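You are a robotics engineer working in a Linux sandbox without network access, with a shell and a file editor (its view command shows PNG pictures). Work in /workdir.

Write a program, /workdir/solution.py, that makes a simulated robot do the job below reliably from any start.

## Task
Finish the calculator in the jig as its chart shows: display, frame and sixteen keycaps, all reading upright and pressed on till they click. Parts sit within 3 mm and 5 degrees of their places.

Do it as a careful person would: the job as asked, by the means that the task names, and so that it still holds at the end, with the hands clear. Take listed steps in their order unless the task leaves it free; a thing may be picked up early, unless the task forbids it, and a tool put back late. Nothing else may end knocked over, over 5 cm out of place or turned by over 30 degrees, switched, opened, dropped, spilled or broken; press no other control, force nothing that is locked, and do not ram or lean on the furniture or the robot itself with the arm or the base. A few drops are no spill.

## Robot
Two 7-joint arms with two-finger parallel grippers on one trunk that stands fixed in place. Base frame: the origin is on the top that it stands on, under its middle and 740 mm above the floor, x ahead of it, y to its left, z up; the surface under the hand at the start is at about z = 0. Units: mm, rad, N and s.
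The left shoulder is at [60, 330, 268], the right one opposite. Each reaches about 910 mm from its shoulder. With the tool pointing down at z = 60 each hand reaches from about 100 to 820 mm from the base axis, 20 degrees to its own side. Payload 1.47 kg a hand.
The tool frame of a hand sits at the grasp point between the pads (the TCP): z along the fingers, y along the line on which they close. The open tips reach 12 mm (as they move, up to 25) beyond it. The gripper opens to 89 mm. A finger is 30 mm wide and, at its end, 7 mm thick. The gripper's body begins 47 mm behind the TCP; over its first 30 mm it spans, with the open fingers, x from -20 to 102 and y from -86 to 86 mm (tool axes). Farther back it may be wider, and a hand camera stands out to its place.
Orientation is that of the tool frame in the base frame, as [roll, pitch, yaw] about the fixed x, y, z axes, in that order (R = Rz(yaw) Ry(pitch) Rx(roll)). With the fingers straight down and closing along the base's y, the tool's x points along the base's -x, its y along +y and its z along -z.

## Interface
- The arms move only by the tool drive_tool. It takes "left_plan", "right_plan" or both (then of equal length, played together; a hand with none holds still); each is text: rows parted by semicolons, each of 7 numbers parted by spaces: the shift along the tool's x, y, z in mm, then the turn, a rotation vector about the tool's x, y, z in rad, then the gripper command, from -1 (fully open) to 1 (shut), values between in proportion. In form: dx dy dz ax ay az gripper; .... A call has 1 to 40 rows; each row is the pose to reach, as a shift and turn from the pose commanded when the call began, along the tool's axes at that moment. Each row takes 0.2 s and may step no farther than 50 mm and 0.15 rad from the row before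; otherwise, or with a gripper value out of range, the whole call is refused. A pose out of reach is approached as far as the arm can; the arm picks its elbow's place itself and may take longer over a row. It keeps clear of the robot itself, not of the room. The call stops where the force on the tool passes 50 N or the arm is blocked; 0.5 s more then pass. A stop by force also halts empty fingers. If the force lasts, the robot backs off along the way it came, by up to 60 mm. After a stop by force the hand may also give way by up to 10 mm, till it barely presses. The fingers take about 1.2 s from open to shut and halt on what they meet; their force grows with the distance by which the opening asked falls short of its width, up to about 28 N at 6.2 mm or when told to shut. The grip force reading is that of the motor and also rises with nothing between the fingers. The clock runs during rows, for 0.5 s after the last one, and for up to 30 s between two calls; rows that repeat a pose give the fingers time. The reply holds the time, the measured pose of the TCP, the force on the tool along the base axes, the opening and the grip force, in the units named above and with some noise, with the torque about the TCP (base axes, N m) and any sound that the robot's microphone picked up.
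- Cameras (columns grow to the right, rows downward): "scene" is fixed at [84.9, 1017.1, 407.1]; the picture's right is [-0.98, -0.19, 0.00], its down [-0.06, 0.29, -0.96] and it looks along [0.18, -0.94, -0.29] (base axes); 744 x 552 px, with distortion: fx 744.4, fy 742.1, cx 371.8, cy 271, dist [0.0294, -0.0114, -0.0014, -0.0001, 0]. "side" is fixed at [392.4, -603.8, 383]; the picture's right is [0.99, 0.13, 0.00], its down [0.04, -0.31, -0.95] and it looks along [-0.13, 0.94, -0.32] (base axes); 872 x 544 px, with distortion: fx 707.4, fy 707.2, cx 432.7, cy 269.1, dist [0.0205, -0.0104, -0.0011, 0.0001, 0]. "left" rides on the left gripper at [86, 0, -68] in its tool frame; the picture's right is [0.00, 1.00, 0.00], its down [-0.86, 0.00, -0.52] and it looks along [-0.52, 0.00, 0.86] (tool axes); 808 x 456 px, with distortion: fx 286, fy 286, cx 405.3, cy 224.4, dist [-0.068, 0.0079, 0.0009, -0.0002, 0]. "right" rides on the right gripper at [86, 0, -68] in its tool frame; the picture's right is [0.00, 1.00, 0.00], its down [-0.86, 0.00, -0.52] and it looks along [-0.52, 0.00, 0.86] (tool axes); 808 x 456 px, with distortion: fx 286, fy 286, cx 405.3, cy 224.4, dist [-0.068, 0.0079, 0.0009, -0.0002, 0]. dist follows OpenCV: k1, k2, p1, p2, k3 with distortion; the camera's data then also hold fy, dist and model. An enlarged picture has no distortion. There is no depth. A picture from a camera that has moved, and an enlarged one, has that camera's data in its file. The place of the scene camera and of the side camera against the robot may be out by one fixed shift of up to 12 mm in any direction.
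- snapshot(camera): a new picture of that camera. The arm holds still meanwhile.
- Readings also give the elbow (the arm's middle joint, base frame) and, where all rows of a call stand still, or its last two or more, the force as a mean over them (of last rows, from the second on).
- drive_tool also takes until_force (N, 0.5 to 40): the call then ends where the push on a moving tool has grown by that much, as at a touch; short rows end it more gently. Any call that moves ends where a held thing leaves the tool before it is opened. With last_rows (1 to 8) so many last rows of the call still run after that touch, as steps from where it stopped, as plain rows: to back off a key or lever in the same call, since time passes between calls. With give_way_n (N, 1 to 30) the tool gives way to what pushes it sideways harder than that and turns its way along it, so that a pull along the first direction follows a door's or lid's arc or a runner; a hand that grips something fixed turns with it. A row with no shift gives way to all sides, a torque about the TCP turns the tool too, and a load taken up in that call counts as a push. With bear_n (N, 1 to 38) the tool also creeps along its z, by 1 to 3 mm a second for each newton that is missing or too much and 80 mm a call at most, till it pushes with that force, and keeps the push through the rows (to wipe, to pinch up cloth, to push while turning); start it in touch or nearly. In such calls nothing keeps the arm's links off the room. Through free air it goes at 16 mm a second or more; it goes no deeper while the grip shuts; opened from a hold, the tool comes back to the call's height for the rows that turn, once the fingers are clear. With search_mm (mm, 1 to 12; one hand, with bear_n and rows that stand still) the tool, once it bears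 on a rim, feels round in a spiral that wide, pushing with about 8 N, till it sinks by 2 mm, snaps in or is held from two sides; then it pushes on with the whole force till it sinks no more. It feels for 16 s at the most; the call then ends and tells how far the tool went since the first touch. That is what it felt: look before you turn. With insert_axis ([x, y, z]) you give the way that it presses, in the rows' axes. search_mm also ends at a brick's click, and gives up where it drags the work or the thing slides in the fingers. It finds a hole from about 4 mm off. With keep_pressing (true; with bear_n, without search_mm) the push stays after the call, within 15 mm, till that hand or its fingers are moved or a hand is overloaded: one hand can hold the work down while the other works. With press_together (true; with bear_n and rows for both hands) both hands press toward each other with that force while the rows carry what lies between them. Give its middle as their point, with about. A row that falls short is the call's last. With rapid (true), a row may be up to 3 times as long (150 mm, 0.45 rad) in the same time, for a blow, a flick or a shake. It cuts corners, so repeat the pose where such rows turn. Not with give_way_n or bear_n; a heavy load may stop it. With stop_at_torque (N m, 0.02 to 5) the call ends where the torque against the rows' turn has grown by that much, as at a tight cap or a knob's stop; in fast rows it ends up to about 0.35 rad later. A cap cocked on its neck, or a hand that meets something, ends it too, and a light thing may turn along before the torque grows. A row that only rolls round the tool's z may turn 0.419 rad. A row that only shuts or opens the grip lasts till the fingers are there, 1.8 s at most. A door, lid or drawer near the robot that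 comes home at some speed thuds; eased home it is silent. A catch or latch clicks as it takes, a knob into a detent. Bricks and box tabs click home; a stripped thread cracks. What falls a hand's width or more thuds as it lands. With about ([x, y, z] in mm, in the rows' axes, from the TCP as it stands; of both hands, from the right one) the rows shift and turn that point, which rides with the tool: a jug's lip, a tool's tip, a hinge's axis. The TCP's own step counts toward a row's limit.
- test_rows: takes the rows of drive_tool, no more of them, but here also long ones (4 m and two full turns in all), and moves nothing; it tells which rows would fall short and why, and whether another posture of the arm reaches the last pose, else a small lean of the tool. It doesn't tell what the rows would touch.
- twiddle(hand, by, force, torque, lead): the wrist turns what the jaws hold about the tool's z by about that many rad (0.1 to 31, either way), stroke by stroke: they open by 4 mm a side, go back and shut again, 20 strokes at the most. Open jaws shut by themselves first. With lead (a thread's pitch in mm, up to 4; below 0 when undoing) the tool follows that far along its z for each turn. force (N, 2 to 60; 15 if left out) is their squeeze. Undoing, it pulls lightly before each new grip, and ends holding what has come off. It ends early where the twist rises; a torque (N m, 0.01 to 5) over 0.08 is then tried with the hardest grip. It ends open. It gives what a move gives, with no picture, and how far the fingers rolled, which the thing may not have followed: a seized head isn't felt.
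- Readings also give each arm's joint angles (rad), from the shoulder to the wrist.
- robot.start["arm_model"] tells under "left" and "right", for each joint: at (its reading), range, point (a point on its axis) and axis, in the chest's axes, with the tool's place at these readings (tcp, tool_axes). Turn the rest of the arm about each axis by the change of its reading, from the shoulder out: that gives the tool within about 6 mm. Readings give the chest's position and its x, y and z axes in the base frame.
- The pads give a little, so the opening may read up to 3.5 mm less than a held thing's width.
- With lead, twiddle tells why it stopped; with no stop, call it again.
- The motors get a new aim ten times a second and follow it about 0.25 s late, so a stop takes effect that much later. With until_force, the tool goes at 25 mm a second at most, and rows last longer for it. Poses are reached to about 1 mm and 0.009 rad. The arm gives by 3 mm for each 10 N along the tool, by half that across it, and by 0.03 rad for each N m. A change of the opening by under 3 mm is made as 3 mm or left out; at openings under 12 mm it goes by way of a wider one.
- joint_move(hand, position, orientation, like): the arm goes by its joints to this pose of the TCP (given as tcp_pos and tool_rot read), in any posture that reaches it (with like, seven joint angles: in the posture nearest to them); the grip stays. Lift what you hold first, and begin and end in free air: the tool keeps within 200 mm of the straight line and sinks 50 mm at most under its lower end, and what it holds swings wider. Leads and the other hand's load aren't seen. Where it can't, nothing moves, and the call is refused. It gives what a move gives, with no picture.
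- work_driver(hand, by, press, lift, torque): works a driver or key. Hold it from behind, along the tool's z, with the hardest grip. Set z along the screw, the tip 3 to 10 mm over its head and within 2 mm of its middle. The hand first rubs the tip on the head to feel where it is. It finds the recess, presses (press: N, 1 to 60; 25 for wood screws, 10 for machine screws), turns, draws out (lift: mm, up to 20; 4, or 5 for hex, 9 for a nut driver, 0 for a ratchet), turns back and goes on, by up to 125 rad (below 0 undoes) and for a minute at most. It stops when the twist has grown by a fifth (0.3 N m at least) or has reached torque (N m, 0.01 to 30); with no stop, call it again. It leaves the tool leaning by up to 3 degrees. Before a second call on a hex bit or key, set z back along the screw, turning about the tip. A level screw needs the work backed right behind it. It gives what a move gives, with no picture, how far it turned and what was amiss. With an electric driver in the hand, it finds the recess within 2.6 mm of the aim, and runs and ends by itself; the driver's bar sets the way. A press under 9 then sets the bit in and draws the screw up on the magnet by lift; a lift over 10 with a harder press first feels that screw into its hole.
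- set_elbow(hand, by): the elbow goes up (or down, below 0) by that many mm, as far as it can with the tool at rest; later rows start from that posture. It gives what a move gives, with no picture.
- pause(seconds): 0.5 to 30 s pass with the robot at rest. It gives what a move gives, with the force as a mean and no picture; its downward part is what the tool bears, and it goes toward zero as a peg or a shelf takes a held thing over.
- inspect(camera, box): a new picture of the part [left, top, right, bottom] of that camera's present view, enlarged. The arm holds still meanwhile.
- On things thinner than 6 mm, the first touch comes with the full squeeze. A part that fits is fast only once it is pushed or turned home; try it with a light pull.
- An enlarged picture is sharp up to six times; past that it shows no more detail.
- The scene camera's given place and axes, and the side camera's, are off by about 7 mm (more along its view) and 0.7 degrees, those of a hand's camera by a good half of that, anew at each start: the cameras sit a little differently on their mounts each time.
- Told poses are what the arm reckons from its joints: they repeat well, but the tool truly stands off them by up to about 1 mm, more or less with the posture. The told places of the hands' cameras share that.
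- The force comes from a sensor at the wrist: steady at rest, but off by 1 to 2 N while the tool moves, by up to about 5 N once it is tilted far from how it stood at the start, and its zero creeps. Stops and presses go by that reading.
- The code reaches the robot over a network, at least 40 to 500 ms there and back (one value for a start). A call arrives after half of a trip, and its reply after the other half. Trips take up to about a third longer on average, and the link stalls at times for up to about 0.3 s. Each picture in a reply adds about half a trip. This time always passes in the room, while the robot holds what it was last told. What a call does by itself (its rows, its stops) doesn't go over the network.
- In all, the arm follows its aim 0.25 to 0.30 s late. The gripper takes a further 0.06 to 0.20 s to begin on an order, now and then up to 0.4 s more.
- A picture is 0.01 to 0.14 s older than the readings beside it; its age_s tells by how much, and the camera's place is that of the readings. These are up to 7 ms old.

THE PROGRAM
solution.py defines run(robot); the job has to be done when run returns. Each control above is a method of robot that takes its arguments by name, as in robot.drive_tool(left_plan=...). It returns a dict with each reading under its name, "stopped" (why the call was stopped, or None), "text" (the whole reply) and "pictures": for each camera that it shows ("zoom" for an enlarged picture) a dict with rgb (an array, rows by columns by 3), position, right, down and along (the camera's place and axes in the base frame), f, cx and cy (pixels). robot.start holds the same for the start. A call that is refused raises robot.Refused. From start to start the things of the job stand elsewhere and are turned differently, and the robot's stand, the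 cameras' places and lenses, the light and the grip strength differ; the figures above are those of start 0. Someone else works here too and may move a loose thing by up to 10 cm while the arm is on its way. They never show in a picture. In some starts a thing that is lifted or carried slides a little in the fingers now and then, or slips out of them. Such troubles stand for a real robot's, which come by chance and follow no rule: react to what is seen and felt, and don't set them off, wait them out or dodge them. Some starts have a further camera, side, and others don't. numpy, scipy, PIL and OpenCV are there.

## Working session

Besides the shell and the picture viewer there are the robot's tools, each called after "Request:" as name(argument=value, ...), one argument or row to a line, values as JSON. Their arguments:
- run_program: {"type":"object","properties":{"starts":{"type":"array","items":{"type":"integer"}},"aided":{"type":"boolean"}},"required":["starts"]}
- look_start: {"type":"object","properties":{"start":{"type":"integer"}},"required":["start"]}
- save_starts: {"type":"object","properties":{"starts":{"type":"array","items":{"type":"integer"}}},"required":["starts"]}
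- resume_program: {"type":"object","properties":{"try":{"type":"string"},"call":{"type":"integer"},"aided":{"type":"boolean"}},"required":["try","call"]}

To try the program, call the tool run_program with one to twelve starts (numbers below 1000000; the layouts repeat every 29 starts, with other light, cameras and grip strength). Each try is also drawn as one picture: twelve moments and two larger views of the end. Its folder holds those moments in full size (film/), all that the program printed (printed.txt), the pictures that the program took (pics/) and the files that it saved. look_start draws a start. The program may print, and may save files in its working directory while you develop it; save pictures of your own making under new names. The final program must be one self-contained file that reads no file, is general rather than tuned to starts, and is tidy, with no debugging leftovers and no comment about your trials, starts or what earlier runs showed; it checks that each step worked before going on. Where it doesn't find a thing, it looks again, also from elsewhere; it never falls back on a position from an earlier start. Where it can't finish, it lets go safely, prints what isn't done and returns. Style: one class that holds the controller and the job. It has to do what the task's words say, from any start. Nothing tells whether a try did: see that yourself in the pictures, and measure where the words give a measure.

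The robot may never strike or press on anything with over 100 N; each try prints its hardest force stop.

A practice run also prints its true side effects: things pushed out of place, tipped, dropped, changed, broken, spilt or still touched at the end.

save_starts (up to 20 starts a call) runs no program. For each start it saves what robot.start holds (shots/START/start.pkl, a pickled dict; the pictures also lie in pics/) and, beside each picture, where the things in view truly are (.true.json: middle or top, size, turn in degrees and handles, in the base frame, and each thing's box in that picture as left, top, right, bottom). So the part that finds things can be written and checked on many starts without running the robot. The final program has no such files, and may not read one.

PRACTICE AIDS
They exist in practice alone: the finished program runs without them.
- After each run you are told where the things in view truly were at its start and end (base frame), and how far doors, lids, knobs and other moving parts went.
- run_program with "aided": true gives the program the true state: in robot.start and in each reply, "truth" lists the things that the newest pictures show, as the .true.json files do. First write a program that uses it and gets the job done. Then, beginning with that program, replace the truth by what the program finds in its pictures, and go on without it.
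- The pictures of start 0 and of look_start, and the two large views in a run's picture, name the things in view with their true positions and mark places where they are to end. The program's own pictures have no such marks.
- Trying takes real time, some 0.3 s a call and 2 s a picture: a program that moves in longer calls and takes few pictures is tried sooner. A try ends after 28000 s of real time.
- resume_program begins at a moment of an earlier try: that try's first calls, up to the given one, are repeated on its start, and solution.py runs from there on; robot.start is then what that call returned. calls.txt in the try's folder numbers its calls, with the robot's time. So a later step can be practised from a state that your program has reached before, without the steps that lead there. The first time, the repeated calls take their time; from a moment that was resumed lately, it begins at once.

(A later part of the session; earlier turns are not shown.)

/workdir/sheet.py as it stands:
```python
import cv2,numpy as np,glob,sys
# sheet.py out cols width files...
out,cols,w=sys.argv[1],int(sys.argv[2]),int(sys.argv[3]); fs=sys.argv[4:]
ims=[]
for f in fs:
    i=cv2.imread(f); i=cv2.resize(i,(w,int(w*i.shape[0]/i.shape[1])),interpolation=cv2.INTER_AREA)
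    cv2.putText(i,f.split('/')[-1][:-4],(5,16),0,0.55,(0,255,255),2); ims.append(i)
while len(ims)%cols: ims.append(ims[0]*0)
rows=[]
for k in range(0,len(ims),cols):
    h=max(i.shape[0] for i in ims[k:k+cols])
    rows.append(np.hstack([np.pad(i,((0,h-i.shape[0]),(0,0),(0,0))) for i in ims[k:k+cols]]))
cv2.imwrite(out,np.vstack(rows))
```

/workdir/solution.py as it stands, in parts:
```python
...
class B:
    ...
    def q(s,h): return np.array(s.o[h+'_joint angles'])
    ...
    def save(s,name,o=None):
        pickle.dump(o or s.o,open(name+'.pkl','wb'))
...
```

```bash
mkdir -p /workdir/dev && cd /workdir && cat > dev/collect.py <<'E'
import numpy as np, cv2, pickle, time
from scipy.optimize import least_squares
from scipy.spatial.transform import Rotation as Rot
PI=np.pi
BASE={'left':np.array([60.,330.]),'right':np.array([60.,-330.])}
STEMS=np.array([[(1.5-i)*29,(1.5-j)*28,27.8] for i in range(4) for j in range(4)])
def wrap(a): return (a+PI)%(2*PI)-PI
def rz(a): return Rot.from_euler('z',a).as_matrix()
def tool(heading,pitch=0.): return rz(heading)@np.diag([1.,-1,-1])@Rot.from_euler('y',pitch).as_matrix()
def cam(c,m):
    R=np.stack([c['right'],c['down'],c['along']],1)
    return np.array(c['position'])+R@m[:3],R@Rot.from_rotvec(m[3:]).as_matrix()
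def proj(c,P,m):
    p,R=cam(c,m); q=(P-p)@R; x=q[...,0]/q[...,2]; y=q[...,1]/q[...,2]
    if c.get('dist') is not None:
        k1,k2,p1,p2,k3=c['dist']; r=x*x+y*y; k=1+r*(k1+r*(k2+r*k3))
        x,y=x*k+2*p1*x*y+p2*(r+2*x*x),y*k+p1*(r+2*y*y)+2*p2*x*y
    return np.stack([c['cx']+c['f']*x,c['cy']+c.get('fy',c['f'])*y],-1)
def ortho(c,m,lo,hi,z,s):
    X,Y=np.meshgrid(np.arange(lo[0],hi[0],1/s),np.arange(lo[1],hi[1],1/s))
    uv=proj(c,np.stack([X,Y,z+0*X],-1),m).astype(np.float32)
    return cv2.remap(c['rgb'],uv[...,0],uv[...,1],cv2.INTER_LINEAR)
def redness(im):
    im=im.astype(np.float32); r,g,b=im[...,0],im[...,1],im[...,2]
    return np.clip((r-np.maximum(g,b)-2*np.maximum(g-b,0))/(r+20),0,1)
def find_board(c,m):
    p=c['position']; lo=np.array([100,p[1]-400]); hi=np.array([520,p[1]+400])
    im=ortho(c,m,lo,hi,28,1); red=cv2.GaussianBlur(redness(im),(0,0),1.5)
    best=(0,)
    for a in np.radians(np.arange(-44,45,2)):
        T=np.zeros((151,151),np.float32)
        for s in STEMS@rz(a).T: T[int(round(75+s[1])),int(round(75+s[0]))]=1
        T=cv2.GaussianBlur(T,(0,0),3)
        r=cv2.matchTemplate(red+1e-3*np.random.rand(*red.shape).astype(np.float32),T,cv2.TM_CCOEFF_NORMED); _,v,_,l=cv2.minMaxLoc(r)
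        if v>best[0]: best=(v,lo[0]+l[0]+75,lo[1]+l[1]+75,a)
    return best
class C:
    def __init__(s,robot):
        s.r=robot; s.o=dict(robot.start); s.h='left'; s.m=np.zeros(6)
    def pose(s): return np.array(s.o[s.h+'_tcp_pos'],float),Rot.from_euler('xyz',s.o[s.h+'_tool_rot']).as_matrix()
    def az(s,p): return np.arctan2(*(np.array(p[:2])-BASE[s.h])[::-1])
    def follow(s,poses):
        for k in range(0,len(poses),20):
            p0,R0=s.pose()
            rows=[[*(R0.T@(p-p0)),*Rot.from_matrix(R0.T@R).as_rotvec(),-1] for p,R in poses[k:k+20]]
            rows.append(rows[-1])
            s.o.update(s.r.drive_tool(**{s.h+'_plan':';'.join(' '.join('%.4f'%v for v in r) for r in rows)}))
            print('move',s.h,poses[k:k+20][-1][0].round(1),'err',(s.pose()[0]-poses[k:k+20][-1][0]).round(1),'q',s.o[s.h+'_joint angles'],s.o['stopped'],[l for l in s.o['text'].split('\n') if not l.startswith(('left','right','chest','time_s'))])
    def go(s,p,heading):
        p=np.array(p,float); p0,R0=s.pose(); h0=np.arctan2(R0[1,0],R0[0,0]); q7=s.o[s.h+'_joint angles'][6]*(1 if s.h=='left' else -1)
        t0=q7+wrap(h0-s.az(p0)-q7); t1=wrap(heading-s.az(p))
        f=np.linspace(0,1,400)[:,None]; P=p0+(p-p0)*f
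        d=P[:,:2]-BASE[s.h]; r=np.linalg.norm(d,axis=1); rm=min(240,r[0],r[-1]); P[:,:2]=BASE[s.h]+d*(np.maximum(r,rm)/r)[:,None]
        H=np.unwrap(np.arctan2(d[:,1],d[:,0]))+t0+(t1-t0)*f[:,0]
        L=np.r_[0,np.cumsum(np.maximum(np.linalg.norm(np.diff(P,axis=0),axis=1)/40,abs(np.diff(H))/0.12))]
        n=int(np.ceil(L[-1]))+1; idx=np.searchsorted(L,np.linspace(0,L[-1],n+1)[1:]-1e-9).clip(0,399)
        s.follow([(P[i],tool(H[i])) for i in idx])
    def snap(s): return s.r.snapshot(camera=s.h)['pictures'][s.h]
    def zoom(s,box): return s.r.inspect(camera=s.h,box=[int(v) for v in box])['pictures']['zoom']
def run(robot):
    c=C(robot)
    c.h='right'; c.go([*c.pose()[0][:2],340],PI); c.go([300,-480,340],1.0)
    c.h='left'; side=np.sign(c.o['left_joint angles'][6]); c.go([*c.pose()[0][:2],310],PI)
    for y in (400,160,620):
        c.go([330,y,300],PI/2); pic=c.snap(); b=find_board(pic,c.m); print('board',b)
        if b[0]>0.6: break
    B=np.array(b[1:]); pics=[]
    for tw,z in ((2.4,130),(1.2,200),(0,130),(-1.2,200),(-2.4,130)):
        c.go([B[0],B[1],z],c.az(B)+tw); pics.append(c.zoom([165,40,645,310]))
    pairs=[]
    def model(x): return STEMS@rz(x[2]).T+[x[0],x[1],0]
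    x=np.r_[B,np.zeros(6)]
    for p in pics:
        n,l,st,ce=cv2.connectedComponentsWithStats((redness(p['rgb'])>0.3).astype(np.uint8)); ce=ce[1:][(st[1:,4]>25)&(st[1:,4]<1200)]
        uv=proj(p,model(x),x[3:]); d=np.linalg.norm(uv[:,None]-ce[None],axis=2); k=d.min(1)<0.4*np.linalg.norm(uv[0]-uv[1])
        pairs.append((np.flatnonzero(k),ce[d.argmin(1)[k]]))
    r=least_squares(lambda x:np.concatenate([(proj(p,model(x)[i],x[3:])-uv).ravel() for p,(i,uv) in zip(pics,pairs)]),x,loss='soft_l1',f_scale=0.5)
    x=r.x; print('calib',x.round(4).tolist(),np.std(r.fun),[len(p[0]) for p in pairs]); np.save('calib.npy',x)
    c.go([B[0],B[1],232],c.az(B)-1.6)
    for dy in (340,120,-100):
        c.go([310,x[1]+dy-86,232],PI/2); c.snap()
        for l in (110,384):
            for t in (0,115): c.zoom([l,t,l+316,t+178])
E
cp dev/collect.py solution.py
```

```text
(no output)
```

Request:
run_program(
  starts=[1,27],
)

```text
start 1: the program ran to its end; ended at 57 s after 35 calls; force stops 0; side effects: none; picture: runs/011_start1/film.png
truly, at the start (base frame, mm): display module middle [363.0, 606.0, 6.0], turned -99.0 degrees; display frame middle [347.0, 334.0, 7.0], turned 166.0 degrees; seven keycap middle [194.0, 579.0, 7.0], turned -4.0 degrees; eight keycap middle [285.0, 231.0, 7.0], turned -153.0 degrees; nine keycap middle [236.0, 285.0, 7.0], turned 95.0 degrees; divide keycap middle [446.0, 307.0, 7.0], turned 139.0 degrees; four keycap middle [203.0, 475.0, 7.0], turned -73.0 degrees; five keycap middle [287.0, 696.0, 7.0], turned -88.0 degrees; six keycap middle [205.0, 345.0, 7.0], turned -104.0 degrees; times keycap middle [400.0, 265.0, 7.0], turned -46.0 degrees; one keycap middle [185.0, 241.0, 7.0], turned -89.0 degrees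; two keycap middle [482.0, 362.0, 7.0], turned 103.0 degrees; three keycap middle [89.0, 647.0, 7.0], turned -174.0 degrees; minus keycap middle [438.0, 352.0, 7.0], turned 121.0 degrees; clear keycap middle [308.0, 272.0, 7.0], turned -88.0 degrees; zero keycap middle [469.0, 577.0, 7.0], turned 81.0 degrees
truly, at the end (base frame, mm): display module middle [363.0, 606.0, 6.0], turned -99.0 degrees; display frame middle [347.0, 334.0, 7.0], turned 166.0 degrees; seven keycap middle [194.0, 579.0, 7.0], turned -4.0 degrees; eight keycap middle [285.0, 231.0, 7.0], turned -153.0 degrees; nine keycap middle [236.0, 285.0, 7.0], turned 95.0 degrees; divide keycap middle [446.0, 307.0, 7.0], turned 139.0 degrees; four keycap middle [203.0, 475.0, 7.0], turned -73.0 degrees; five keycap middle [287.0, 696.0, 7.0], turned -88.0 degrees; six keycap middle [205.0, 345.0, 7.0], turned -104.0 degrees; times keycap middle [400.0, 265.0, 7.0], turned -46.0 degrees; one keycap middle [185.0, 241.0, 7.0], turned -89.0 degrees; two keycap middle [482.0, 362.0, 7.0], turned 103.0 degrees; three keycap middle [89.0, 647.0, 7.0], turned -174.0 degrees; minus keycap middle [438.0, 352.0, 7.0], turned 121.0 degrees; clear keycap middle [308.0, 272.0, 7.0], turned -88.0 degrees; zero keycap middle [469.0, 577.0, 7.0], turned 81.0 degrees
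move right [461.6  32.  340. ] err [-0.4 -0.2  0.6] q [0.602, 0.225, 0.155, 1.44, -0.035, 1.478, -2.384] None []
move right [ 300. -480.  340.] err [ 0.1  0.3 -0.2] q [-0.154, -0.702, -0.271, 2.295, -0.173, 1.529, -1.354] None []
move left [ 68.2 730.3 310. ] err [-0.2  0.   0.1] q [-1.454, -0.269, -0.084, 2.082, -0.023, 1.326, 1.613] None []
move left [330. 400. 300.] err [ 0.5 -0.2  0.2] q [-0.733, -0.745, 0.339, 2.421, 0.23, 1.443, 1.059] None []
board (0.964348554611206, np.float64(311.0), np.float64(477.6), np.float64(0.0))
move left [311.  477.6 130. ] err [-0.9  0.2 -0.1] q [-1.15, -0.59, 0.646, 2.782, 0.438, 0.895, 2.061] None []
move left [311.  477.6 200. ] err [ 0.6  0.  -0.1] q [-0.899, -0.644, 0.332, 2.663, 0.227, 1.101, 1.0] None []
move left [311.  477.6 130. ] err [-0.7  0.   0.3] q [-0.661, -0.485, 0.133, 2.796, 0.087, 0.833, -0.072] None []
move left [311.  477.6 200. ] err [ 0.3  0.  -0.2] q [-0.426, -0.606, -0.096, 2.662, -0.061, 1.086, -1.148] None []
move left [311.  477.6 130. ] err [-0.4 -0.1 -0.2] q [-0.199, -0.506, -0.346, 2.791, -0.229, 0.846, -2.217] None []
calib [306.3323, 470.7391, -0.3071, 22.6716, 5.4514, 4.0342, -0.0153, -0.16, 0.2539] 0.24781561955604192 [14, 16, 16, 0, 0]
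move left [311.  477.6 232. ] err [-0.4  0.3  0.2] q [-0.351, -0.648, -0.155, 2.592, -0.099, 1.19, -1.506] None []
move left [310.1 690.7 232. ] err [ 0.7 -0.   0.4] q [-0.805, -0.105, -0.154, 2.143, -0.017, 1.098, 0.278] None []
move left [310.  724.7 232. ] err [-0.5  0.2 -0.9] q [-0.831, -0.003, -0.176, 2.035, 0.002, 1.117, 0.565] None []
move left [310.  504.7 232. ] err [-0.4 -0.7 -0.7] q [-0.71, -0.588, 0.093, 2.56, 0.049, 1.164, 0.922] None []
move left [310.  284.7 232. ] err [-1.   0.5  0.8] q [-0.428, -0.904, 0.469, 2.662, 0.379, 1.347, 1.356] None []

start 27: the program ran to its end; ended at 59 s after 39 calls; force stops 0; side effects: none; picture: runs/011_start27/film.png
truly, at the start (base frame, mm): display module middle [362.0, 341.0, 6.0], turned 12.0 degrees; display frame middle [437.0, -53.0, 7.0], turned -93.0 degrees; seven keycap middle [276.0, 325.0, 7.0], turned 42.0 degrees; eight keycap middle [284.0, -119.0, 7.0], turned 27.0 degrees; nine keycap middle [136.0, 90.0, 7.0], turned 70.0 degrees; divide keycap middle [372.0, -34.0, 7.0], turned -8.0 degrees; four keycap middle [412.0, -141.0, 7.0], turned -153.0 degrees; five keycap middle [31.0, 125.0, 7.0], turned 11.0 degrees; six keycap middle [289.0, -9.0, 7.0], turned 107.0 degrees; times keycap middle [188.0, 244.0, 7.0], turned -148.0 degrees; one keycap middle [101.0, 31.0, 7.0], turned -60.0 degrees; two keycap middle [337.0, 8.0, 7.0], turned -36.0 degrees; three keycap middle [316.0, 231.0, 7.0], turned -113.0 degrees; minus keycap middle [69.0, 202.0, 7.0], turned -14.0 degrees; clear keycap middle [206.0, -94.0, 7.0], turned 139.0 degrees; zero keycap middle [393.0, 265.0, 7.0], turned -120.0 degrees
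truly, at the end (base frame, mm): display module middle [362.0, 341.0, 6.0], turned 12.0 degrees; display frame middle [437.0, -53.0, 7.0], turned -93.0 degrees; seven keycap middle [276.0, 325.0, 7.0], turned 42.0 degrees; eight keycap middle [284.0, -119.0, 7.0], turned 27.0 degrees; nine keycap middle [136.0, 90.0, 7.0], turned 70.0 degrees; divide keycap middle [372.0, -34.0, 7.0], turned -8.0 degrees; four keycap middle [412.0, -141.0, 7.0], turned -153.0 degrees; five keycap middle [31.0, 125.0, 7.0], turned 11.0 degrees; six keycap middle [289.0, -9.0, 7.0], turned 107.0 degrees; times keycap middle [188.0, 244.0, 7.0], turned -148.0 degrees; one keycap middle [101.0, 31.0, 7.0], turned -60.0 degrees; two keycap middle [337.0, 8.0, 7.0], turned -36.0 degrees; three keycap middle [316.0, 231.0, 7.0], turned -113.0 degrees; minus keycap middle [69.0, 202.0, 7.0], turned -14.0 degrees; clear keycap middle [206.0, -94.0, 7.0], turned 139.0 degrees; zero keycap middle [393.0, 265.0, 7.0], turned -120.0 degrees
move right [460.3  48.7 340. ] err [-0.2 -0.5  0. ] q [0.668, 0.264, 0.11, 1.389, -0.028, 1.491, -2.365] None []
move right [ 300. -480.  340.] err [-0.5  0.2  0.5] q [-0.103, -0.707, -0.302, 2.29, -0.194, 1.541, -1.328] None []
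move left [342.9 310.3 310. ] err [-0.3  0.4  0.1] q [1.154, -0.979, -0.667, 2.347, -0.541, 1.644, -2.447] None []
move left [336.4 354.3 305.2] err [ 0.3 -0.2 -0.2] q [0.45, -0.764, -0.375, 2.407, -0.255, 1.468, -0.641] None []
move left [330.3 398.  300.2] err [0.1 0.1 0.3] q [-0.197, -0.698, -0.035, 2.431, -0.024, 1.407, 1.244] None []
move left [330. 400. 300.] err [-0.2  0.2 -0.6] q [-0.227, -0.698, -0.019, 2.435, -0.014, 1.405, 1.328] None []
board (0.508317768573761, np.float64(256.0), np.float64(170.60000000000002), np.float64(0.0))
move left [330. 160. 300.] err [-0.3 -0.8  0.7] q [-0.065, -0.635, 0.475, 2.328, 0.279, 1.4, 1.848] None []
board (0.9497562646865845, np.float64(256.0), np.float64(115.9), np.float64(0.0))
move left [256.  115.9 130. ] err [ 1.1  0.6 -0.3] q [0.11, -0.628, 0.742, 2.773, 0.52, 0.929, 1.997] None []
move left [256.  115.9 200. ] err [-0.1  0.3 -0.3] q [0.367, -0.667, 0.422, 2.658, 0.278, 1.122, 0.949] None []
move left [256.  115.9 130. ] err [-0.3 -0.8  0.1] q [0.613, -0.494, 0.229, 2.794, 0.148, 0.836, -0.117] None []
move left [256.  115.9 200. ] err [-0.3 -0.2  0.8] q [0.848, -0.616, -0.017, 2.669, -0.009, 1.084, -1.192] None []
move left [256.  115.9 130. ] err [-0.3 -0.1 -0.4] q [1.08, -0.496, -0.264, 2.794, -0.169, 0.84, -2.265] None []
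calib [257.9911, 119.7004, 0.0572, -3.6755, -1.5812, 0.1679, 0.0031, 0.0312, -0.0498] 0.30595028582925343 [16, 16, 16, 16, 16]
move left [256.  115.9 232. ] err [0.1 0.8 0. ] q [0.911, -0.646, -0.07, 2.595, -0.049, 1.187, -1.557] None []
move left [290.9 264.5 232. ] err [0.  0.3 0. ] q [0.166, -0.85, 0.087, 2.702, 0.068, 1.295, 0.061] None []
move left [310.  373.7 232. ] err [ 0.1 -0.4 -0.3] q [-0.44, -0.813, 0.211, 2.677, 0.169, 1.271, 1.229] None []
move left [310.  153.7 232. ] err [-0.8 -0.7 -1.1] q [-0.222, -0.771, 0.689, 2.527, 0.475, 1.288, 1.735] None []
move left [310.  -66.3 232. ] err [ 1.2  0.8 -0.4] q [-0.644, -0.382, 1.499, 2.014, 0.414, 1.19, 2.257] None []
```

```bash
cd /workdir && python3 - <<'E'
s=open('dev/collect.py').read()
s=s.replace("""    for tw,z in ((2.4,130),(1.2,200),(0,130),(-1.2,200),(-2.4,130)):
        c.go([B[0],B[1],z],c.az(B)+tw); pics.append(c.zoom([165,40,645,310]))
""","""    a=c.az(B); wide=pic
    for tw,z,t in ((2.3,130,0),(1.4,160,-50),(0.2,200,-130),(0,130,0),(-0.2,200,130),(-1.4,160,50),(-2.3,130,0)):
        c.go([B[0]-t*np.sin(a),B[1]+t*np.cos(a),z],a+tw); p,R=c.pose()
        q=((STEMS@rz(B[2]).T+[B[0],B[1],0])-p-R@[86,0,-68])@R@np.array([[0,1,0],[-.8554,0,-.518],[-.518,0,.8554]]).T
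        uv=q[:,:2]/q[:,2:]*286+[404,228]
        pics.append(c.zoom([*np.maximum(uv.min(0)-45,0),*np.minimum(uv.max(0)+45,[807,455])]))
""").replace("st[1:,4]<1200","st[1:,4]<1500").replace("c.go([310,x[1]+dy-86,232],PI/2); c.snap()","c.go([310,x[1]+dy-86,232],PI/2); c.snap(); c.go([310,x[1]+dy-86,232],PI/2) if 0 else 0").replace("print('move'","0 and print('move'")
open('dev/collect.py','w').write(s)
E
cp dev/collect.py solution.py
```

```text
(no output)
```

Request:
run_program(
  starts=[0,1,2,3,4,5,6,7,8,9],
)

```text
start 0: the program ran to its end; ended at 48 s after 39 calls; force stops 0; side effects: none; picture: runs/012_start0/film.png
truly, at the start (base frame, mm): display module middle [477.0, 355.0, 6.0], turned 62.0 degrees; display frame middle [477.0, -14.0, 7.0], turned -87.0 degrees; seven keycap middle [138.0, 227.0, 7.0], turned 8.0 degrees; eight keycap middle [138.0, 79.0, 7.0], turned 131.0 degrees; nine keycap middle [205.0, 371.0, 7.0], turned -93.0 degrees; divide keycap middle [189.0, 203.0, 7.0], turned -43.0 degrees; four keycap middle [136.0, 267.0, 7.0], turned -174.0 degrees; five keycap middle [403.0, 302.0, 7.0], turned -178.0 degrees; six keycap middle [290.0, 355.0, 7.0], turned 154.0 degrees; times keycap middle [505.0, 181.0, 7.0], turned 163.0 degrees; one keycap middle [243.0, 16.0, 7.0], turned -77.0 degrees; two keycap middle [313.0, 285.0, 7.0], turned -30.0 degrees; three keycap middle [187.0, 287.0, 7.0], turned -32.0 degrees; minus keycap middle [337.0, 39.0, 7.0], turned 155.0 degrees; clear keycap middle [301.0, -43.0, 7.0], turned 42.0 degrees; zero keycap middle [334.0, 325.0, 7.0], turned -80.0 degrees
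truly, at the end (base frame, mm): display module middle [477.0, 355.0, 6.0], turned 62.0 degrees; display frame middle [477.0, -14.0, 7.0], turned -87.0 degrees; seven keycap middle [138.0, 227.0, 7.0], turned 8.0 degrees; eight keycap middle [138.0, 79.0, 7.0], turned 131.0 degrees; nine keycap middle [205.0, 371.0, 7.0], turned -93.0 degrees; divide keycap middle [189.0, 203.0, 7.0], turned -43.0 degrees; four keycap middle [136.0, 267.0, 7.0], turned -174.0 degrees; five keycap middle [403.0, 302.0, 7.0], turned -178.0 degrees; six keycap middle [290.0, 355.0, 7.0], turned 154.0 degrees; times keycap middle [505.0, 181.0, 7.0], turned 163.0 degrees; one keycap middle [243.0, 16.0, 7.0], turned -77.0 degrees; two keycap middle [313.0, 285.0, 7.0], turned -30.0 degrees; three keycap middle [187.0, 287.0, 7.0], turned -32.0 degrees; minus keycap middle [337.0, 39.0, 7.0], turned 155.0 degrees; clear keycap middle [301.0, -43.0, 7.0], turned 42.0 degrees; zero keycap middle [334.0, 325.0, 7.0], turned -80.0 degrees
board (0.9281511902809143, np.float64(307.0), np.float64(166.5), np.float64(0.0))
calib [308.5145, 169.4213, -0.0002, -0.5393, -1.3781, 5.9072, 0.0015, 0.0032, -0.0045] 0.31026263186551184 [16, 16, 16, 16, 16, 16, 16]

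start 1: the program ran to its end; ended at 61 s after 39 calls; force stops 0; side effects: none; picture: runs/012_start1/film.png
truly, at the start (base frame, mm): display module middle [363.0, 606.0, 6.0], turned -99.0 degrees; display frame middle [347.0, 334.0, 7.0], turned 166.0 degrees; seven keycap middle [194.0, 579.0, 7.0], turned -4.0 degrees; eight keycap middle [285.0, 231.0, 7.0], turned -153.0 degrees; nine keycap middle [236.0, 285.0, 7.0], turned 95.0 degrees; divide keycap middle [446.0, 307.0, 7.0], turned 139.0 degrees; four keycap middle [203.0, 475.0, 7.0], turned -73.0 degrees; five keycap middle [287.0, 696.0, 7.0], turned -88.0 degrees; six keycap middle [205.0, 345.0, 7.0], turned -104.0 degrees; times keycap middle [400.0, 265.0, 7.0], turned -46.0 degrees; one keycap middle [185.0, 241.0, 7.0], turned -89.0 degrees; two keycap middle [482.0, 362.0, 7.0], turned 103.0 degrees; three keycap middle [89.0, 647.0, 7.0], turned -174.0 degrees; minus keycap middle [438.0, 352.0, 7.0], turned 121.0 degrees; clear keycap middle [308.0, 272.0, 7.0], turned -88.0 degrees; zero keycap middle [469.0, 577.0, 7.0], turned 81.0 degrees
truly, at the end (base frame, mm): display module middle [363.0, 606.0, 6.0], turned -99.0 degrees; display frame middle [347.0, 334.0, 7.0], turned 166.0 degrees; seven keycap middle [194.0, 579.0, 7.0], turned -4.0 degrees; eight keycap middle [285.0, 231.0, 7.0], turned -153.0 degrees; nine keycap middle [236.0, 285.0, 7.0], turned 95.0 degrees; divide keycap middle [446.0, 307.0, 7.0], turned 139.0 degrees; four keycap middle [203.0, 475.0, 7.0], turned -73.0 degrees; five keycap middle [287.0, 696.0, 7.0], turned -88.0 degrees; six keycap middle [205.0, 345.0, 7.0], turned -104.0 degrees; times keycap middle [400.0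, 265.0, 7.0], turned -46.0 degrees; one keycap middle [185.0, 241.0, 7.0], turned -89.0 degrees; two keycap middle [482.0, 362.0, 7.0], turned 103.0 degrees; three keycap middle [89.0, 647.0, 7.0], turned -174.0 degrees; minus keycap middle [438.0, 352.0, 7.0], turned 121.0 degrees; clear keycap middle [308.0, 272.0, 7.0], turned -88.0 degrees; zero keycap middle [469.0, 577.0, 7.0], turned 81.0 degrees
board (0.9725561141967773, np.float64(311.0), np.float64(478.0), np.float64(0.0))
calib [308.3908, 469.8538, 0.0009, -3.0916, 2.753, 2.2613, -0.0147, 0.0029, -0.0076] 0.26245751917875165 [16, 16, 16, 16, 14, 0, 0]

start 2: the program ran to its end; ended at 62 s after 39 calls; force stops 0; side effects: none; picture: runs/012_start2/film.png
truly, at the start (base frame, mm): display module middle [176.0, 731.0, 6.0], turned 159.0 degrees; display frame middle [446.0, 278.0, 7.0], turned -7.0 degrees; seven keycap middle [430.0, 599.0, 7.0], turned -86.0 degrees; eight keycap middle [293.0, 264.0, 7.0], turned 162.0 degrees; nine keycap middle [177.0, 269.0, 7.0], turned -7.0 degrees; divide keycap middle [486.0, 350.0, 7.0], turned -171.0 degrees; four keycap middle [341.0, 212.0, 7.0], turned 125.0 degrees; five keycap middle [364.0, 633.0, 7.0], turned -87.0 degrees; six keycap middle [303.0, 345.0, 7.0], turned 109.0 degrees; times keycap middle [318.0, 653.0, 7.0], turned 111.0 degrees; one keycap middle [112.0, 450.0, 7.0], turned -74.0 degrees; two keycap middle [442.0, 677.0, 7.0], turned 17.0 degrees; three keycap middle [250.0, 275.0, 7.0], turned 136.0 degrees; minus keycap middle [314.0, 606.0, 7.0], turned -166.0 degrees; clear keycap middle [357.0, 309.0, 7.0], turned 106.0 degrees; zero keycap middle [206.0, 639.0, 7.0], turned -57.0 degrees
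truly, at the end (base frame, mm): display module middle [176.0, 731.0, 6.0], turned 159.0 degrees; display frame middle [446.0, 278.0, 7.0], turned -7.0 degrees; seven keycap middle [430.0, 599.0, 7.0], turned -86.0 degrees; eight keycap middle [293.0, 264.0, 7.0], turned 162.0 degrees; nine keycap middle [177.0, 269.0, 7.0], turned -7.0 degrees; divide keycap middle [486.0, 350.0, 7.0], turned -171.0 degrees; four keycap middle [341.0, 212.0, 7.0], turned 125.0 degrees; five keycap middle [364.0, 633.0, 7.0], turned -87.0 degrees; six keycap middle [303.0, 345.0, 7.0], turned 109.0 degrees; times keycap middle [318.0, 653.0, 7.0], turned 111.0 degrees; one keycap middle [112.0, 450.0, 7.0], turned -74.0 degrees; two keycap middle [442.0, 677.0, 7.0], turned 17.0 degrees; three keycap middle [250.0, 275.0, 7.0], turned 136.0 degrees; minus keycap middle [314.0, 606.0, 7.0], turned -166.0 degrees; clear keycap middle [357.0, 309.0, 7.0], turned 106.0 degrees; zero keycap middle [206.0, 639.0, 7.0], turned -57.0 degrees
board (0.9761458039283752, np.float64(304.0), np.float64(468.2), np.float64(0.0))
calib [308.002, 470.1216, -0.0012, 4.1222, -2.391, -1.92, -0.0048, -0.0006, -0.0029] 0.3427581462893555 [16, 16, 16, 16, 16, 16, 10]

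start 3: the program ran to its end; ended at 58 s after 39 calls; force stops 0; side effects: none; picture: runs/012_start3/film.png
truly, at the start (base frame, mm): display module middle [446.0, 637.0, 6.0], turned -85.0 degrees; display frame middle [492.0, 363.0, 7.0], turned -95.0 degrees; seven keycap middle [318.0, 593.0, 7.0], turned -86.0 degrees; eight keycap middle [218.0, 579.0, 7.0], turned 121.0 degrees; nine keycap middle [246.0, 282.0, 7.0], turned 70.0 degrees; divide keycap middle [249.0, 623.0, 7.0], turned 71.0 degrees; four keycap middle [419.0, 323.0, 7.0], turned -168.0 degrees; five keycap middle [58.0, 504.0, 7.0], turned 123.0 degrees; six keycap middle [492.0, 510.0, 7.0], turned -121.0 degrees; times keycap middle [467.0, 210.0, 7.0], turned -47.0 degrees; one keycap middle [291.0, 336.0, 7.0], turned -57.0 degrees; two keycap middle [301.0, 663.0, 7.0], turned 174.0 degrees; three keycap middle [36.0, 560.0, 7.0], turned 9.0 degrees; minus keycap middle [398.0, 656.0, 7.0], turned 20.0 degrees; clear keycap middle [137.0, 441.0, 7.0], turned 29.0 degrees; zero keycap middle [187.0, 390.0, 7.0], turned -30.0 degrees
truly, at the end (base frame, mm): display module middle [446.0, 637.0, 6.0], turned -85.0 degrees; display frame middle [492.0, 363.0, 7.0], turned -95.0 degrees; seven keycap middle [318.0, 593.0, 7.0], turned -86.0 degrees; eight keycap middle [218.0, 579.0, 7.0], turned 121.0 degrees; nine keycap middle [246.0, 282.0, 7.0], turned 70.0 degrees; divide keycap middle [249.0, 623.0, 7.0], turned 71.0 degrees; four keycap middle [419.0, 323.0, 7.0], turned -168.0 degrees; five keycap middle [58.0, 504.0, 7.0], turned 123.0 degrees; six keycap middle [492.0, 510.0, 7.0], turned -121.0 degrees; times keycap middle [467.0, 210.0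, 7.0], turned -47.0 degrees; one keycap middle [291.0, 336.0, 7.0], turned -57.0 degrees; two keycap middle [301.0, 663.0, 7.0], turned 174.0 degrees; three keycap middle [36.0, 560.0, 7.0], turned 9.0 degrees; minus keycap middle [398.0, 656.0, 7.0], turned 20.0 degrees; clear keycap middle [137.0, 441.0, 7.0], turned 29.0 degrees; zero keycap middle [187.0, 390.0, 7.0], turned -30.0 degrees
board (0.9755615592002869, np.float64(305.0), np.float64(470.5), np.float64(0.0))
calib [308.7213, 469.8569, -0.0, 3.3051, -0.3473, 0.9156, -0.0002, -0.0005, 0.0012] 0.3539797571466639 [16, 16, 16, 16, 16, 16, 16]

start 4: the program ran to its end; ended at 60 s after 41 calls; force stops 0; side effects: none; picture: runs/012_start4/film.png
truly, at the start (base frame, mm): display module middle [437.0, 221.0, 6.0], turned 97.0 degrees; display frame middle [395.0, -48.0, 7.0], turned -102.0 degrees; seven keycap middle [375.0, 315.0, 7.0], turned -32.0 degrees; eight keycap middle [217.0, -47.0, 7.0], turned -103.0 degrees; nine keycap middle [260.0, -110.0, 7.0], turned 117.0 degrees; divide keycap middle [438.0, 71.0, 7.0], turned 154.0 degrees; four keycap middle [87.0, 12.0, 7.0], turned -152.0 degrees; five keycap middle [306.0, 295.0, 7.0], turned -16.0 degrees; six keycap middle [245.0, 245.0, 7.0], turned -20.0 degrees; times keycap middle [138.0, -71.0, 7.0], turned -177.0 degrees; one keycap middle [239.0, 298.0, 7.0], turned -115.0 degrees; two keycap middle [209.0, 1.0, 7.0], turned -172.0 degrees; three keycap middle [85.0, 177.0, 7.0], turned 7.0 degrees; minus keycap middle [54.0, 136.0, 7.0], turned 94.0 degrees; clear keycap middle [150.0, 2.0, 7.0], turned 70.0 degrees; zero keycap middle [145.0, 191.0, 7.0], turned -165.0 degrees
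truly, at the end (base frame, mm): display module middle [437.0, 221.0, 6.0], turned 97.0 degrees; display frame middle [395.0, -48.0, 7.0], turned -102.0 degrees; seven keycap middle [375.0, 315.0, 7.0], turned -32.0 degrees; eight keycap middle [217.0, -47.0, 7.0], turned -103.0 degrees; nine keycap middle [260.0, -110.0, 7.0], turned 117.0 degrees; divide keycap middle [438.0, 71.0, 7.0], turned 154.0 degrees; four keycap middle [87.0, 12.0, 7.0], turned -152.0 degrees; five keycap middle [306.0, 295.0, 7.0], turned -16.0 degrees; six keycap middle [245.0, 245.0, 7.0], turned -20.0 degrees; times keycap middle [138.0, -71.0, 7.0], turned -177.0 degrees; one keycap middle [239.0, 298.0, 7.0], turned -115.0 degrees; two keycap middle [209.0, 1.0, 7.0], turned -172.0 degrees; three keycap middle [85.0, 177.0, 7.0], turned 7.0 degrees; minus keycap middle [54.0, 136.0, 7.0], turned 94.0 degrees; clear keycap middle [150.0, 2.0, 7.0], turned 70.0 degrees; zero keycap middle [145.0, 191.0, 7.0], turned -165.0 degrees
board (0.5147474408149719, np.float64(258.0), np.float64(170.39999999999998), np.float64(0.0))
board (0.9567440152168274, np.float64(258.0), np.float64(116.1), np.float64(0.0))
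calib [258.4772, 120.0524, 0.0003, -3.0735, -4.0369, 0.4103, -0.0012, 0.0071, 0.0032] 0.4095122168273628 [16, 16, 16, 16, 16, 14, 16]

start 5: the program ran to its end; ended at 52 s after 39 calls; force stops 0; side effects: none; picture: runs/012_start5/film.png
truly, at the start (base frame, mm): display module middle [482.0, 536.0, 6.0], turned -90.0 degrees; display frame middle [478.0, 182.0, 7.0], turned -88.0 degrees; seven keycap middle [185.0, 469.0, 7.0], turned 59.0 degrees; nine keycap middle [357.0, 237.0, 7.0], turned 149.0 degrees; divide keycap middle [123.0, 402.0, 7.0], turned 56.0 degrees; four keycap middle [303.0, 229.0, 7.0], turned 63.0 degrees; five keycap middle [322.0, 467.0, 7.0], turned 60.0 degrees; six keycap middle [166.0, 528.0, 7.0], turned 111.0 degrees; times keycap middle [491.0, 308.0, 7.0], turned 124.0 degrees; one keycap middle [364.0, 279.0, 7.0], turned 100.0 degrees; two keycap middle [264.0, 594.0, 7.0], turned 46.0 degrees; three keycap middle [180.0, 573.0, 7.0], turned 77.0 degrees; minus keycap middle [399.0, 481.0, 7.0], turned 101.0 degrees; clear keycap middle [368.0, 156.0, 7.0], turned -58.0 degrees; zero keycap middle [405.0, 207.0, 7.0], turned 25.0 degrees; equals keycap middle [212.0, 185.0, 7.0], turned -38.0 degrees
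truly, at the end (base frame, mm): display module middle [482.0, 536.0, 6.0], turned -90.0 degrees; display frame middle [478.0, 182.0, 7.0], turned -88.0 degrees; seven keycap middle [185.0, 469.0, 7.0], turned 59.0 degrees; eight keycap middle [76.0, 237.0, 7.0], turned 129.0 degrees; nine keycap middle [357.0, 237.0, 7.0], turned 149.0 degrees; divide keycap middle [123.0, 402.0, 7.0], turned 56.0 degrees; four keycap middle [303.0, 229.0, 7.0], turned 63.0 degrees; five keycap middle [322.0, 467.0, 7.0], turned 60.0 degrees; six keycap middle [166.0, 528.0, 7.0], turned 111.0 degrees; times keycap middle [491.0, 308.0, 7.0], turned 124.0 degrees; one keycap middle [364.0, 279.0, 7.0], turned 100.0 degrees; two keycap middle [264.0, 594.0, 7.0], turned 46.0 degrees; three keycap middle [180.0, 573.0, 7.0], turned 77.0 degrees; minus keycap middle [399.0, 481.0, 7.0], turned 101.0 degrees; clear keycap middle [368.0, 156.0, 7.0], turned -58.0 degrees; zero keycap middle [405.0, 207.0, 7.0], turned 25.0 degrees
board (0.9725281596183777, np.float64(305.0), np.float64(370.5), np.float64(0.0))
calib [308.9329, 369.9466, -0.0002, 3.202, -1.2854, 1.9185, -0.0021, 0.001, -0.0023] 0.47407661607731844 [16, 16, 16, 16, 16, 16, 16]

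start 6: the program ran to its end; ended at 58 s after 39 calls; force stops 0; side effects: none; picture: runs/012_start6/film.png
truly, at the start (base frame, mm): display module middle [456.0, 528.0, 6.0], turned -36.0 degrees; display frame middle [480.0, 128.0, 7.0], turned -87.0 degrees; seven keycap middle [115.0, 419.0, 7.0], turned 10.0 degrees; eight keycap middle [142.0, 152.0, 7.0], turned 19.0 degrees; nine keycap middle [260.0, 116.0, 7.0], turned 169.0 degrees; four keycap middle [415.0, 142.0, 7.0], turned 46.0 degrees; five keycap middle [440.0, 450.0, 7.0], turned -27.0 degrees; six keycap middle [305.0, 472.0, 7.0], turned -118.0 degrees; times keycap middle [230.0, 29.0, 7.0], turned -151.0 degrees; one keycap middle [291.0, 396.0, 7.0], turned -69.0 degrees; two keycap middle [174.0, 230.0, 7.0], turned 92.0 degrees; three keycap middle [355.0, 465.0, 7.0], turned -110.0 degrees; minus keycap middle [185.0, 282.0, 7.0], turned -94.0 degrees; clear keycap middle [114.0, 200.0, 7.0], turned 139.0 degrees; zero keycap middle [375.0, 401.0, 7.0], turned 138.0 degrees; equals keycap middle [116.0, 491.0, 7.0], turned -100.0 degrees
truly, at the end (base frame, mm): display module middle [456.0, 528.0, 6.0], turned -36.0 degrees; display frame middle [480.0, 128.0, 7.0], turned -87.0 degrees; seven keycap middle [115.0, 419.0, 7.0], turned 10.0 degrees; eight keycap middle [142.0, 152.0, 7.0], turned 19.0 degrees; nine keycap middle [260.0, 116.0, 7.0], turned 169.0 degrees; divide keycap middle [72.0, 74.0, 7.0], turned -101.0 degrees; four keycap middle [415.0, 142.0, 7.0], turned 46.0 degrees; five keycap middle [440.0, 450.0, 7.0], turned -27.0 degrees; six keycap middle [305.0, 472.0, 7.0], turned -118.0 degrees; times keycap middle [230.0,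 29.0, 7.0], turned -151.0 degrees; one keycap middle [291.0, 396.0, 7.0], turned -69.0 degrees; two keycap middle [174.0, 230.0, 7.0], turned 92.0 degrees; three keycap middle [355.0, 465.0, 7.0], turned -110.0 degrees; minus keycap middle [185.0, 282.0, 7.0], turned -94.0 degrees; clear keycap middle [114.0, 200.0, 7.0], turned 139.0 degrees; zero keycap middle [375.0, 401.0, 7.0], turned 138.0 degrees
board (0.9391895532608032, np.float64(307.0), np.float64(266.3), np.float64(0.0))
calib [308.5511, 269.6729, -0.0025, 2.1607, -1.0902, 6.109, 0.003, -0.0023, 0.0011] 0.3441737964052238 [16, 16, 16, 16, 16, 16, 16]

start 7: the program ran to its end; ended at 55 s after 41 calls; force stops 0; side effects: none; picture: runs/012_start7/film.png
truly, at the start (base frame, mm): display module middle [415.0, 295.0, 6.0], turned 94.0 degrees; display frame middle [413.0, -98.0, 7.0], turned -93.0 degrees; seven keycap middle [205.0, 277.0, 7.0], turned -112.0 degrees; eight keycap middle [291.0, -93.0, 7.0], turned -103.0 degrees; nine keycap middle [311.0, -39.0, 7.0], turned -176.0 degrees; divide keycap middle [184.0, -102.0, 7.0], turned 75.0 degrees; four keycap middle [291.0, 4.0, 7.0], turned 174.0 degrees; five keycap middle [326.0, 283.0, 7.0], turned -25.0 degrees; six keycap middle [213.0, -17.0, 7.0], turned 7.0 degrees; times keycap middle [249.0, -57.0, 7.0], turned -98.0 degrees; one keycap middle [153.0, -56.0, 7.0], turned -160.0 degrees; two keycap middle [251.0, 347.0, 7.0], turned 116.0 degrees; three keycap middle [77.0, 148.0, 7.0], turned -159.0 degrees; minus keycap middle [135.0, 376.0, 7.0], turned 166.0 degrees; clear keycap middle [107.0, 87.0, 7.0], turned 157.0 degrees; zero keycap middle [430.0, 64.0, 7.0], turned 9.0 degrees
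truly, at the end (base frame, mm): display module middle [415.0, 295.0, 6.0], turned 94.0 degrees; display frame middle [413.0, -98.0, 7.0], turned -93.0 degrees; seven keycap middle [205.0, 277.0, 7.0], turned -112.0 degrees; eight keycap middle [291.0, -93.0, 7.0], turned -103.0 degrees; nine keycap middle [311.0, -39.0, 7.0], turned -176.0 degrees; divide keycap middle [184.0, -102.0, 7.0], turned 75.0 degrees; four keycap middle [291.0, 4.0, 7.0], turned 174.0 degrees; five keycap middle [326.0, 283.0, 7.0], turned -25.0 degrees; six keycap middle [213.0, -17.0, 7.0], turned 7.0 degrees; times keycap middle [249.0, -57.0, 7.0], turned -98.0 degrees; one keycap middle [153.0, -56.0, 7.0], turned -160.0 degrees; two keycap middle [251.0, 347.0, 7.0], turned 116.0 degrees; three keycap middle [77.0, 148.0, 7.0], turned -159.0 degrees; minus keycap middle [135.0, 376.0, 7.0], turned 166.0 degrees; clear keycap middle [107.0, 87.0, 7.0], turned 157.0 degrees; zero keycap middle [430.0, 64.0, 7.0], turned 9.0 degrees
board (0.5077337026596069, np.float64(259.0), np.float64(175.89999999999998), np.float64(0.0))
board (0.9543362855911255, np.float64(259.0), np.float64(121.19999999999999), np.float64(0.0))
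calib [258.3169, 120.022, 0.0001, -1.2017, 0.6011, 5.7808, 0.0019, -0.0004, 0.0016] 0.5440332771733847 [16, 16, 16, 16, 16, 16, 16]

start 8: the program ran to its end; ended at 53 s after 41 calls; force stops 0; side effects: none; picture: runs/012_start8/film.png
truly, at the start (base frame, mm): display module middle [335.0, 378.0, 6.0], turned 162.0 degrees; display frame middle [359.0, -123.0, 7.0], turned -1.0 degrees; seven keycap middle [300.0, 303.0, 7.0], turned 70.0 degrees; eight keycap middle [292.0, -38.0, 7.0], turned -103.0 degrees; nine keycap middle [358.0, -11.0, 7.0], turned -174.0 degrees; divide keycap middle [266.0, -85.0, 7.0], turned -179.0 degrees; four keycap middle [397.0, 1.0, 7.0], turned 61.0 degrees; five keycap middle [419.0, 349.0, 7.0], turned 91.0 degrees; six keycap middle [224.0, -72.0, 7.0], turned 167.0 degrees; times keycap middle [374.0, -56.0, 7.0], turned 167.0 degrees; one keycap middle [107.0, 114.0, 7.0], turned -27.0 degrees; two keycap middle [80.0, 209.0, 7.0], turned -135.0 degrees; three keycap middle [389.0, 278.0, 7.0], turned -112.0 degrees; minus keycap middle [317.0, 238.0, 7.0], turned 1.0 degrees; clear keycap middle [217.0, 299.0, 7.0], turned 154.0 degrees; zero keycap middle [82.0, 73.0, 7.0], turned 42.0 degrees
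truly, at the end (base frame, mm): display module middle [335.0, 378.0, 6.0], turned 162.0 degrees; display frame middle [359.0, -123.0, 7.0], turned -1.0 degrees; seven keycap middle [300.0, 303.0, 7.0], turned 70.0 degrees; eight keycap middle [292.0, -38.0, 7.0], turned -103.0 degrees; nine keycap middle [358.0, -11.0, 7.0], turned -174.0 degrees; divide keycap middle [266.0, -85.0, 7.0], turned -179.0 degrees; four keycap middle [397.0, 1.0, 7.0], turned 61.0 degrees; five keycap middle [419.0, 349.0, 7.0], turned 91.0 degrees; six keycap middle [224.0, -72.0, 7.0], turned 167.0 degrees; times keycap middle [374.0, -56.0, 7.0], turned 167.0 degrees; one keycap middle [107.0, 114.0, 7.0], turned -27.0 degrees; two keycap middle [80.0, 209.0, 7.0], turned -135.0 degrees; three keycap middle [389.0, 278.0, 7.0], turned -112.0 degrees; minus keycap middle [317.0, 238.0, 7.0], turned 1.0 degrees; clear keycap middle [217.0, 299.0, 7.0], turned 154.0 degrees; zero keycap middle [82.0, 73.0, 7.0], turned 42.0 degrees
board (0.4801764190196991, np.float64(259.0), np.float64(174.7), np.float64(0.0))
board (0.9555889964103699, np.float64(258.0), np.float64(121.1), np.float64(0.0))
calib [259.0447, 119.9597, 0.0005, 0.7591, 0.6658, 5.9833, 0.0001, -0.0034, 0.0003] 0.4058777762864182 [16, 16, 16, 16, 16, 16, 16]

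start 9: the program ran to its end; ended at 50 s after 39 calls; force stops 0; side effects: none; picture: runs/012_start9/film.png
truly, at the start (base frame, mm): display module middle [402.0, 628.0, 6.0], turned -97.0 degrees; display frame middle [493.0, 299.0, 7.0], turned -98.0 degrees; seven keycap middle [273.0, 648.0, 7.0], turned 61.0 degrees; eight keycap middle [202.0, 503.0, 7.0], turned 158.0 degrees; nine keycap middle [249.0, 282.0, 7.0], turned -107.0 degrees; divide keycap middle [248.0, 350.0, 7.0], turned -46.0 degrees; four keycap middle [379.0, 346.0, 7.0], turned -70.0 degrees; five keycap middle [224.0, 674.0, 7.0], turned -151.0 degrees; six keycap middle [500.0, 561.0, 7.0], turned 160.0 degrees; times keycap middle [144.0, 439.0, 7.0], turned 9.0 degrees; one keycap middle [433.0, 349.0, 7.0], turned -102.0 degrees; two keycap middle [139.0, 491.0, 7.0], turned -154.0 degrees; three keycap middle [138.0, 608.0, 7.0], turned -102.0 degrees; minus keycap middle [271.0, 593.0, 7.0], turned -106.0 degrees; clear keycap middle [182.0, 657.0, 7.0], turned -46.0 degrees; zero keycap middle [147.0, 700.0, 7.0], turned 52.0 degrees
truly, at the end (base frame, mm): display module middle [402.0, 628.0, 6.0], turned -97.0 degrees; display frame middle [493.0, 299.0, 7.0], turned -98.0 degrees; seven keycap middle [273.0, 648.0, 7.0], turned 61.0 degrees; eight keycap middle [202.0, 503.0, 7.0], turned 158.0 degrees; nine keycap middle [249.0, 282.0, 7.0], turned -107.0 degrees; divide keycap middle [248.0, 350.0, 7.0], turned -46.0 degrees; four keycap middle [379.0, 346.0, 7.0], turned -70.0 degrees; five keycap middle [224.0, 674.0, 7.0], turned -151.0 degrees; six keycap middle [500.0, 561.0, 7.0], turned 160.0 degrees; times keycap middle [144.0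, 439.0, 7.0], turned 9.0 degrees; one keycap middle [433.0, 349.0, 7.0], turned -102.0 degrees; two keycap middle [139.0, 491.0, 7.0], turned -154.0 degrees; three keycap middle [138.0, 608.0, 7.0], turned -102.0 degrees; minus keycap middle [271.0, 593.0, 7.0], turned -106.0 degrees; clear keycap middle [182.0, 657.0, 7.0], turned -46.0 degrees; zero keycap middle [147.0, 700.0, 7.0], turned 52.0 degrees
board (0.9763860702514648, np.float64(305.0), np.float64(470.5), np.float64(0.0))
calib [308.6385, 469.3384, -0.0023, 3.6536, 0.8461, 1.5642, 0.0006, -0.004, 0.0027] 0.403843367796702 [16, 16, 16, 16, 16, 16, 16]
```

```bash
cd /workdir && ls runs/012_start4/pics | grep png | tr '\n' ' '; python3 sheet.py /tmp/s1.png 3 660 $(ls runs/012_start4/pics/*.png | tail -15)
```

```text
000_left.png 000_right.png 000_scene.png 000_side.png 007_left.png 009_left.png 012_zoom.png 014_zoom.png 017_zoom.png 019_zoom.png 021_zoom.png 024_zoom.png 026_zoom.png 032_left.png 033_zoom.png 034_zoom.png 035_zoom.png 036_zoom.png 038_left.png 039_zoom.png 040_zoom.png 041_zoom.png 043_zoom.png 045_left.png 046_zoom.png 047_zoom.png 048_zoom.png 049_zoom.png 
```

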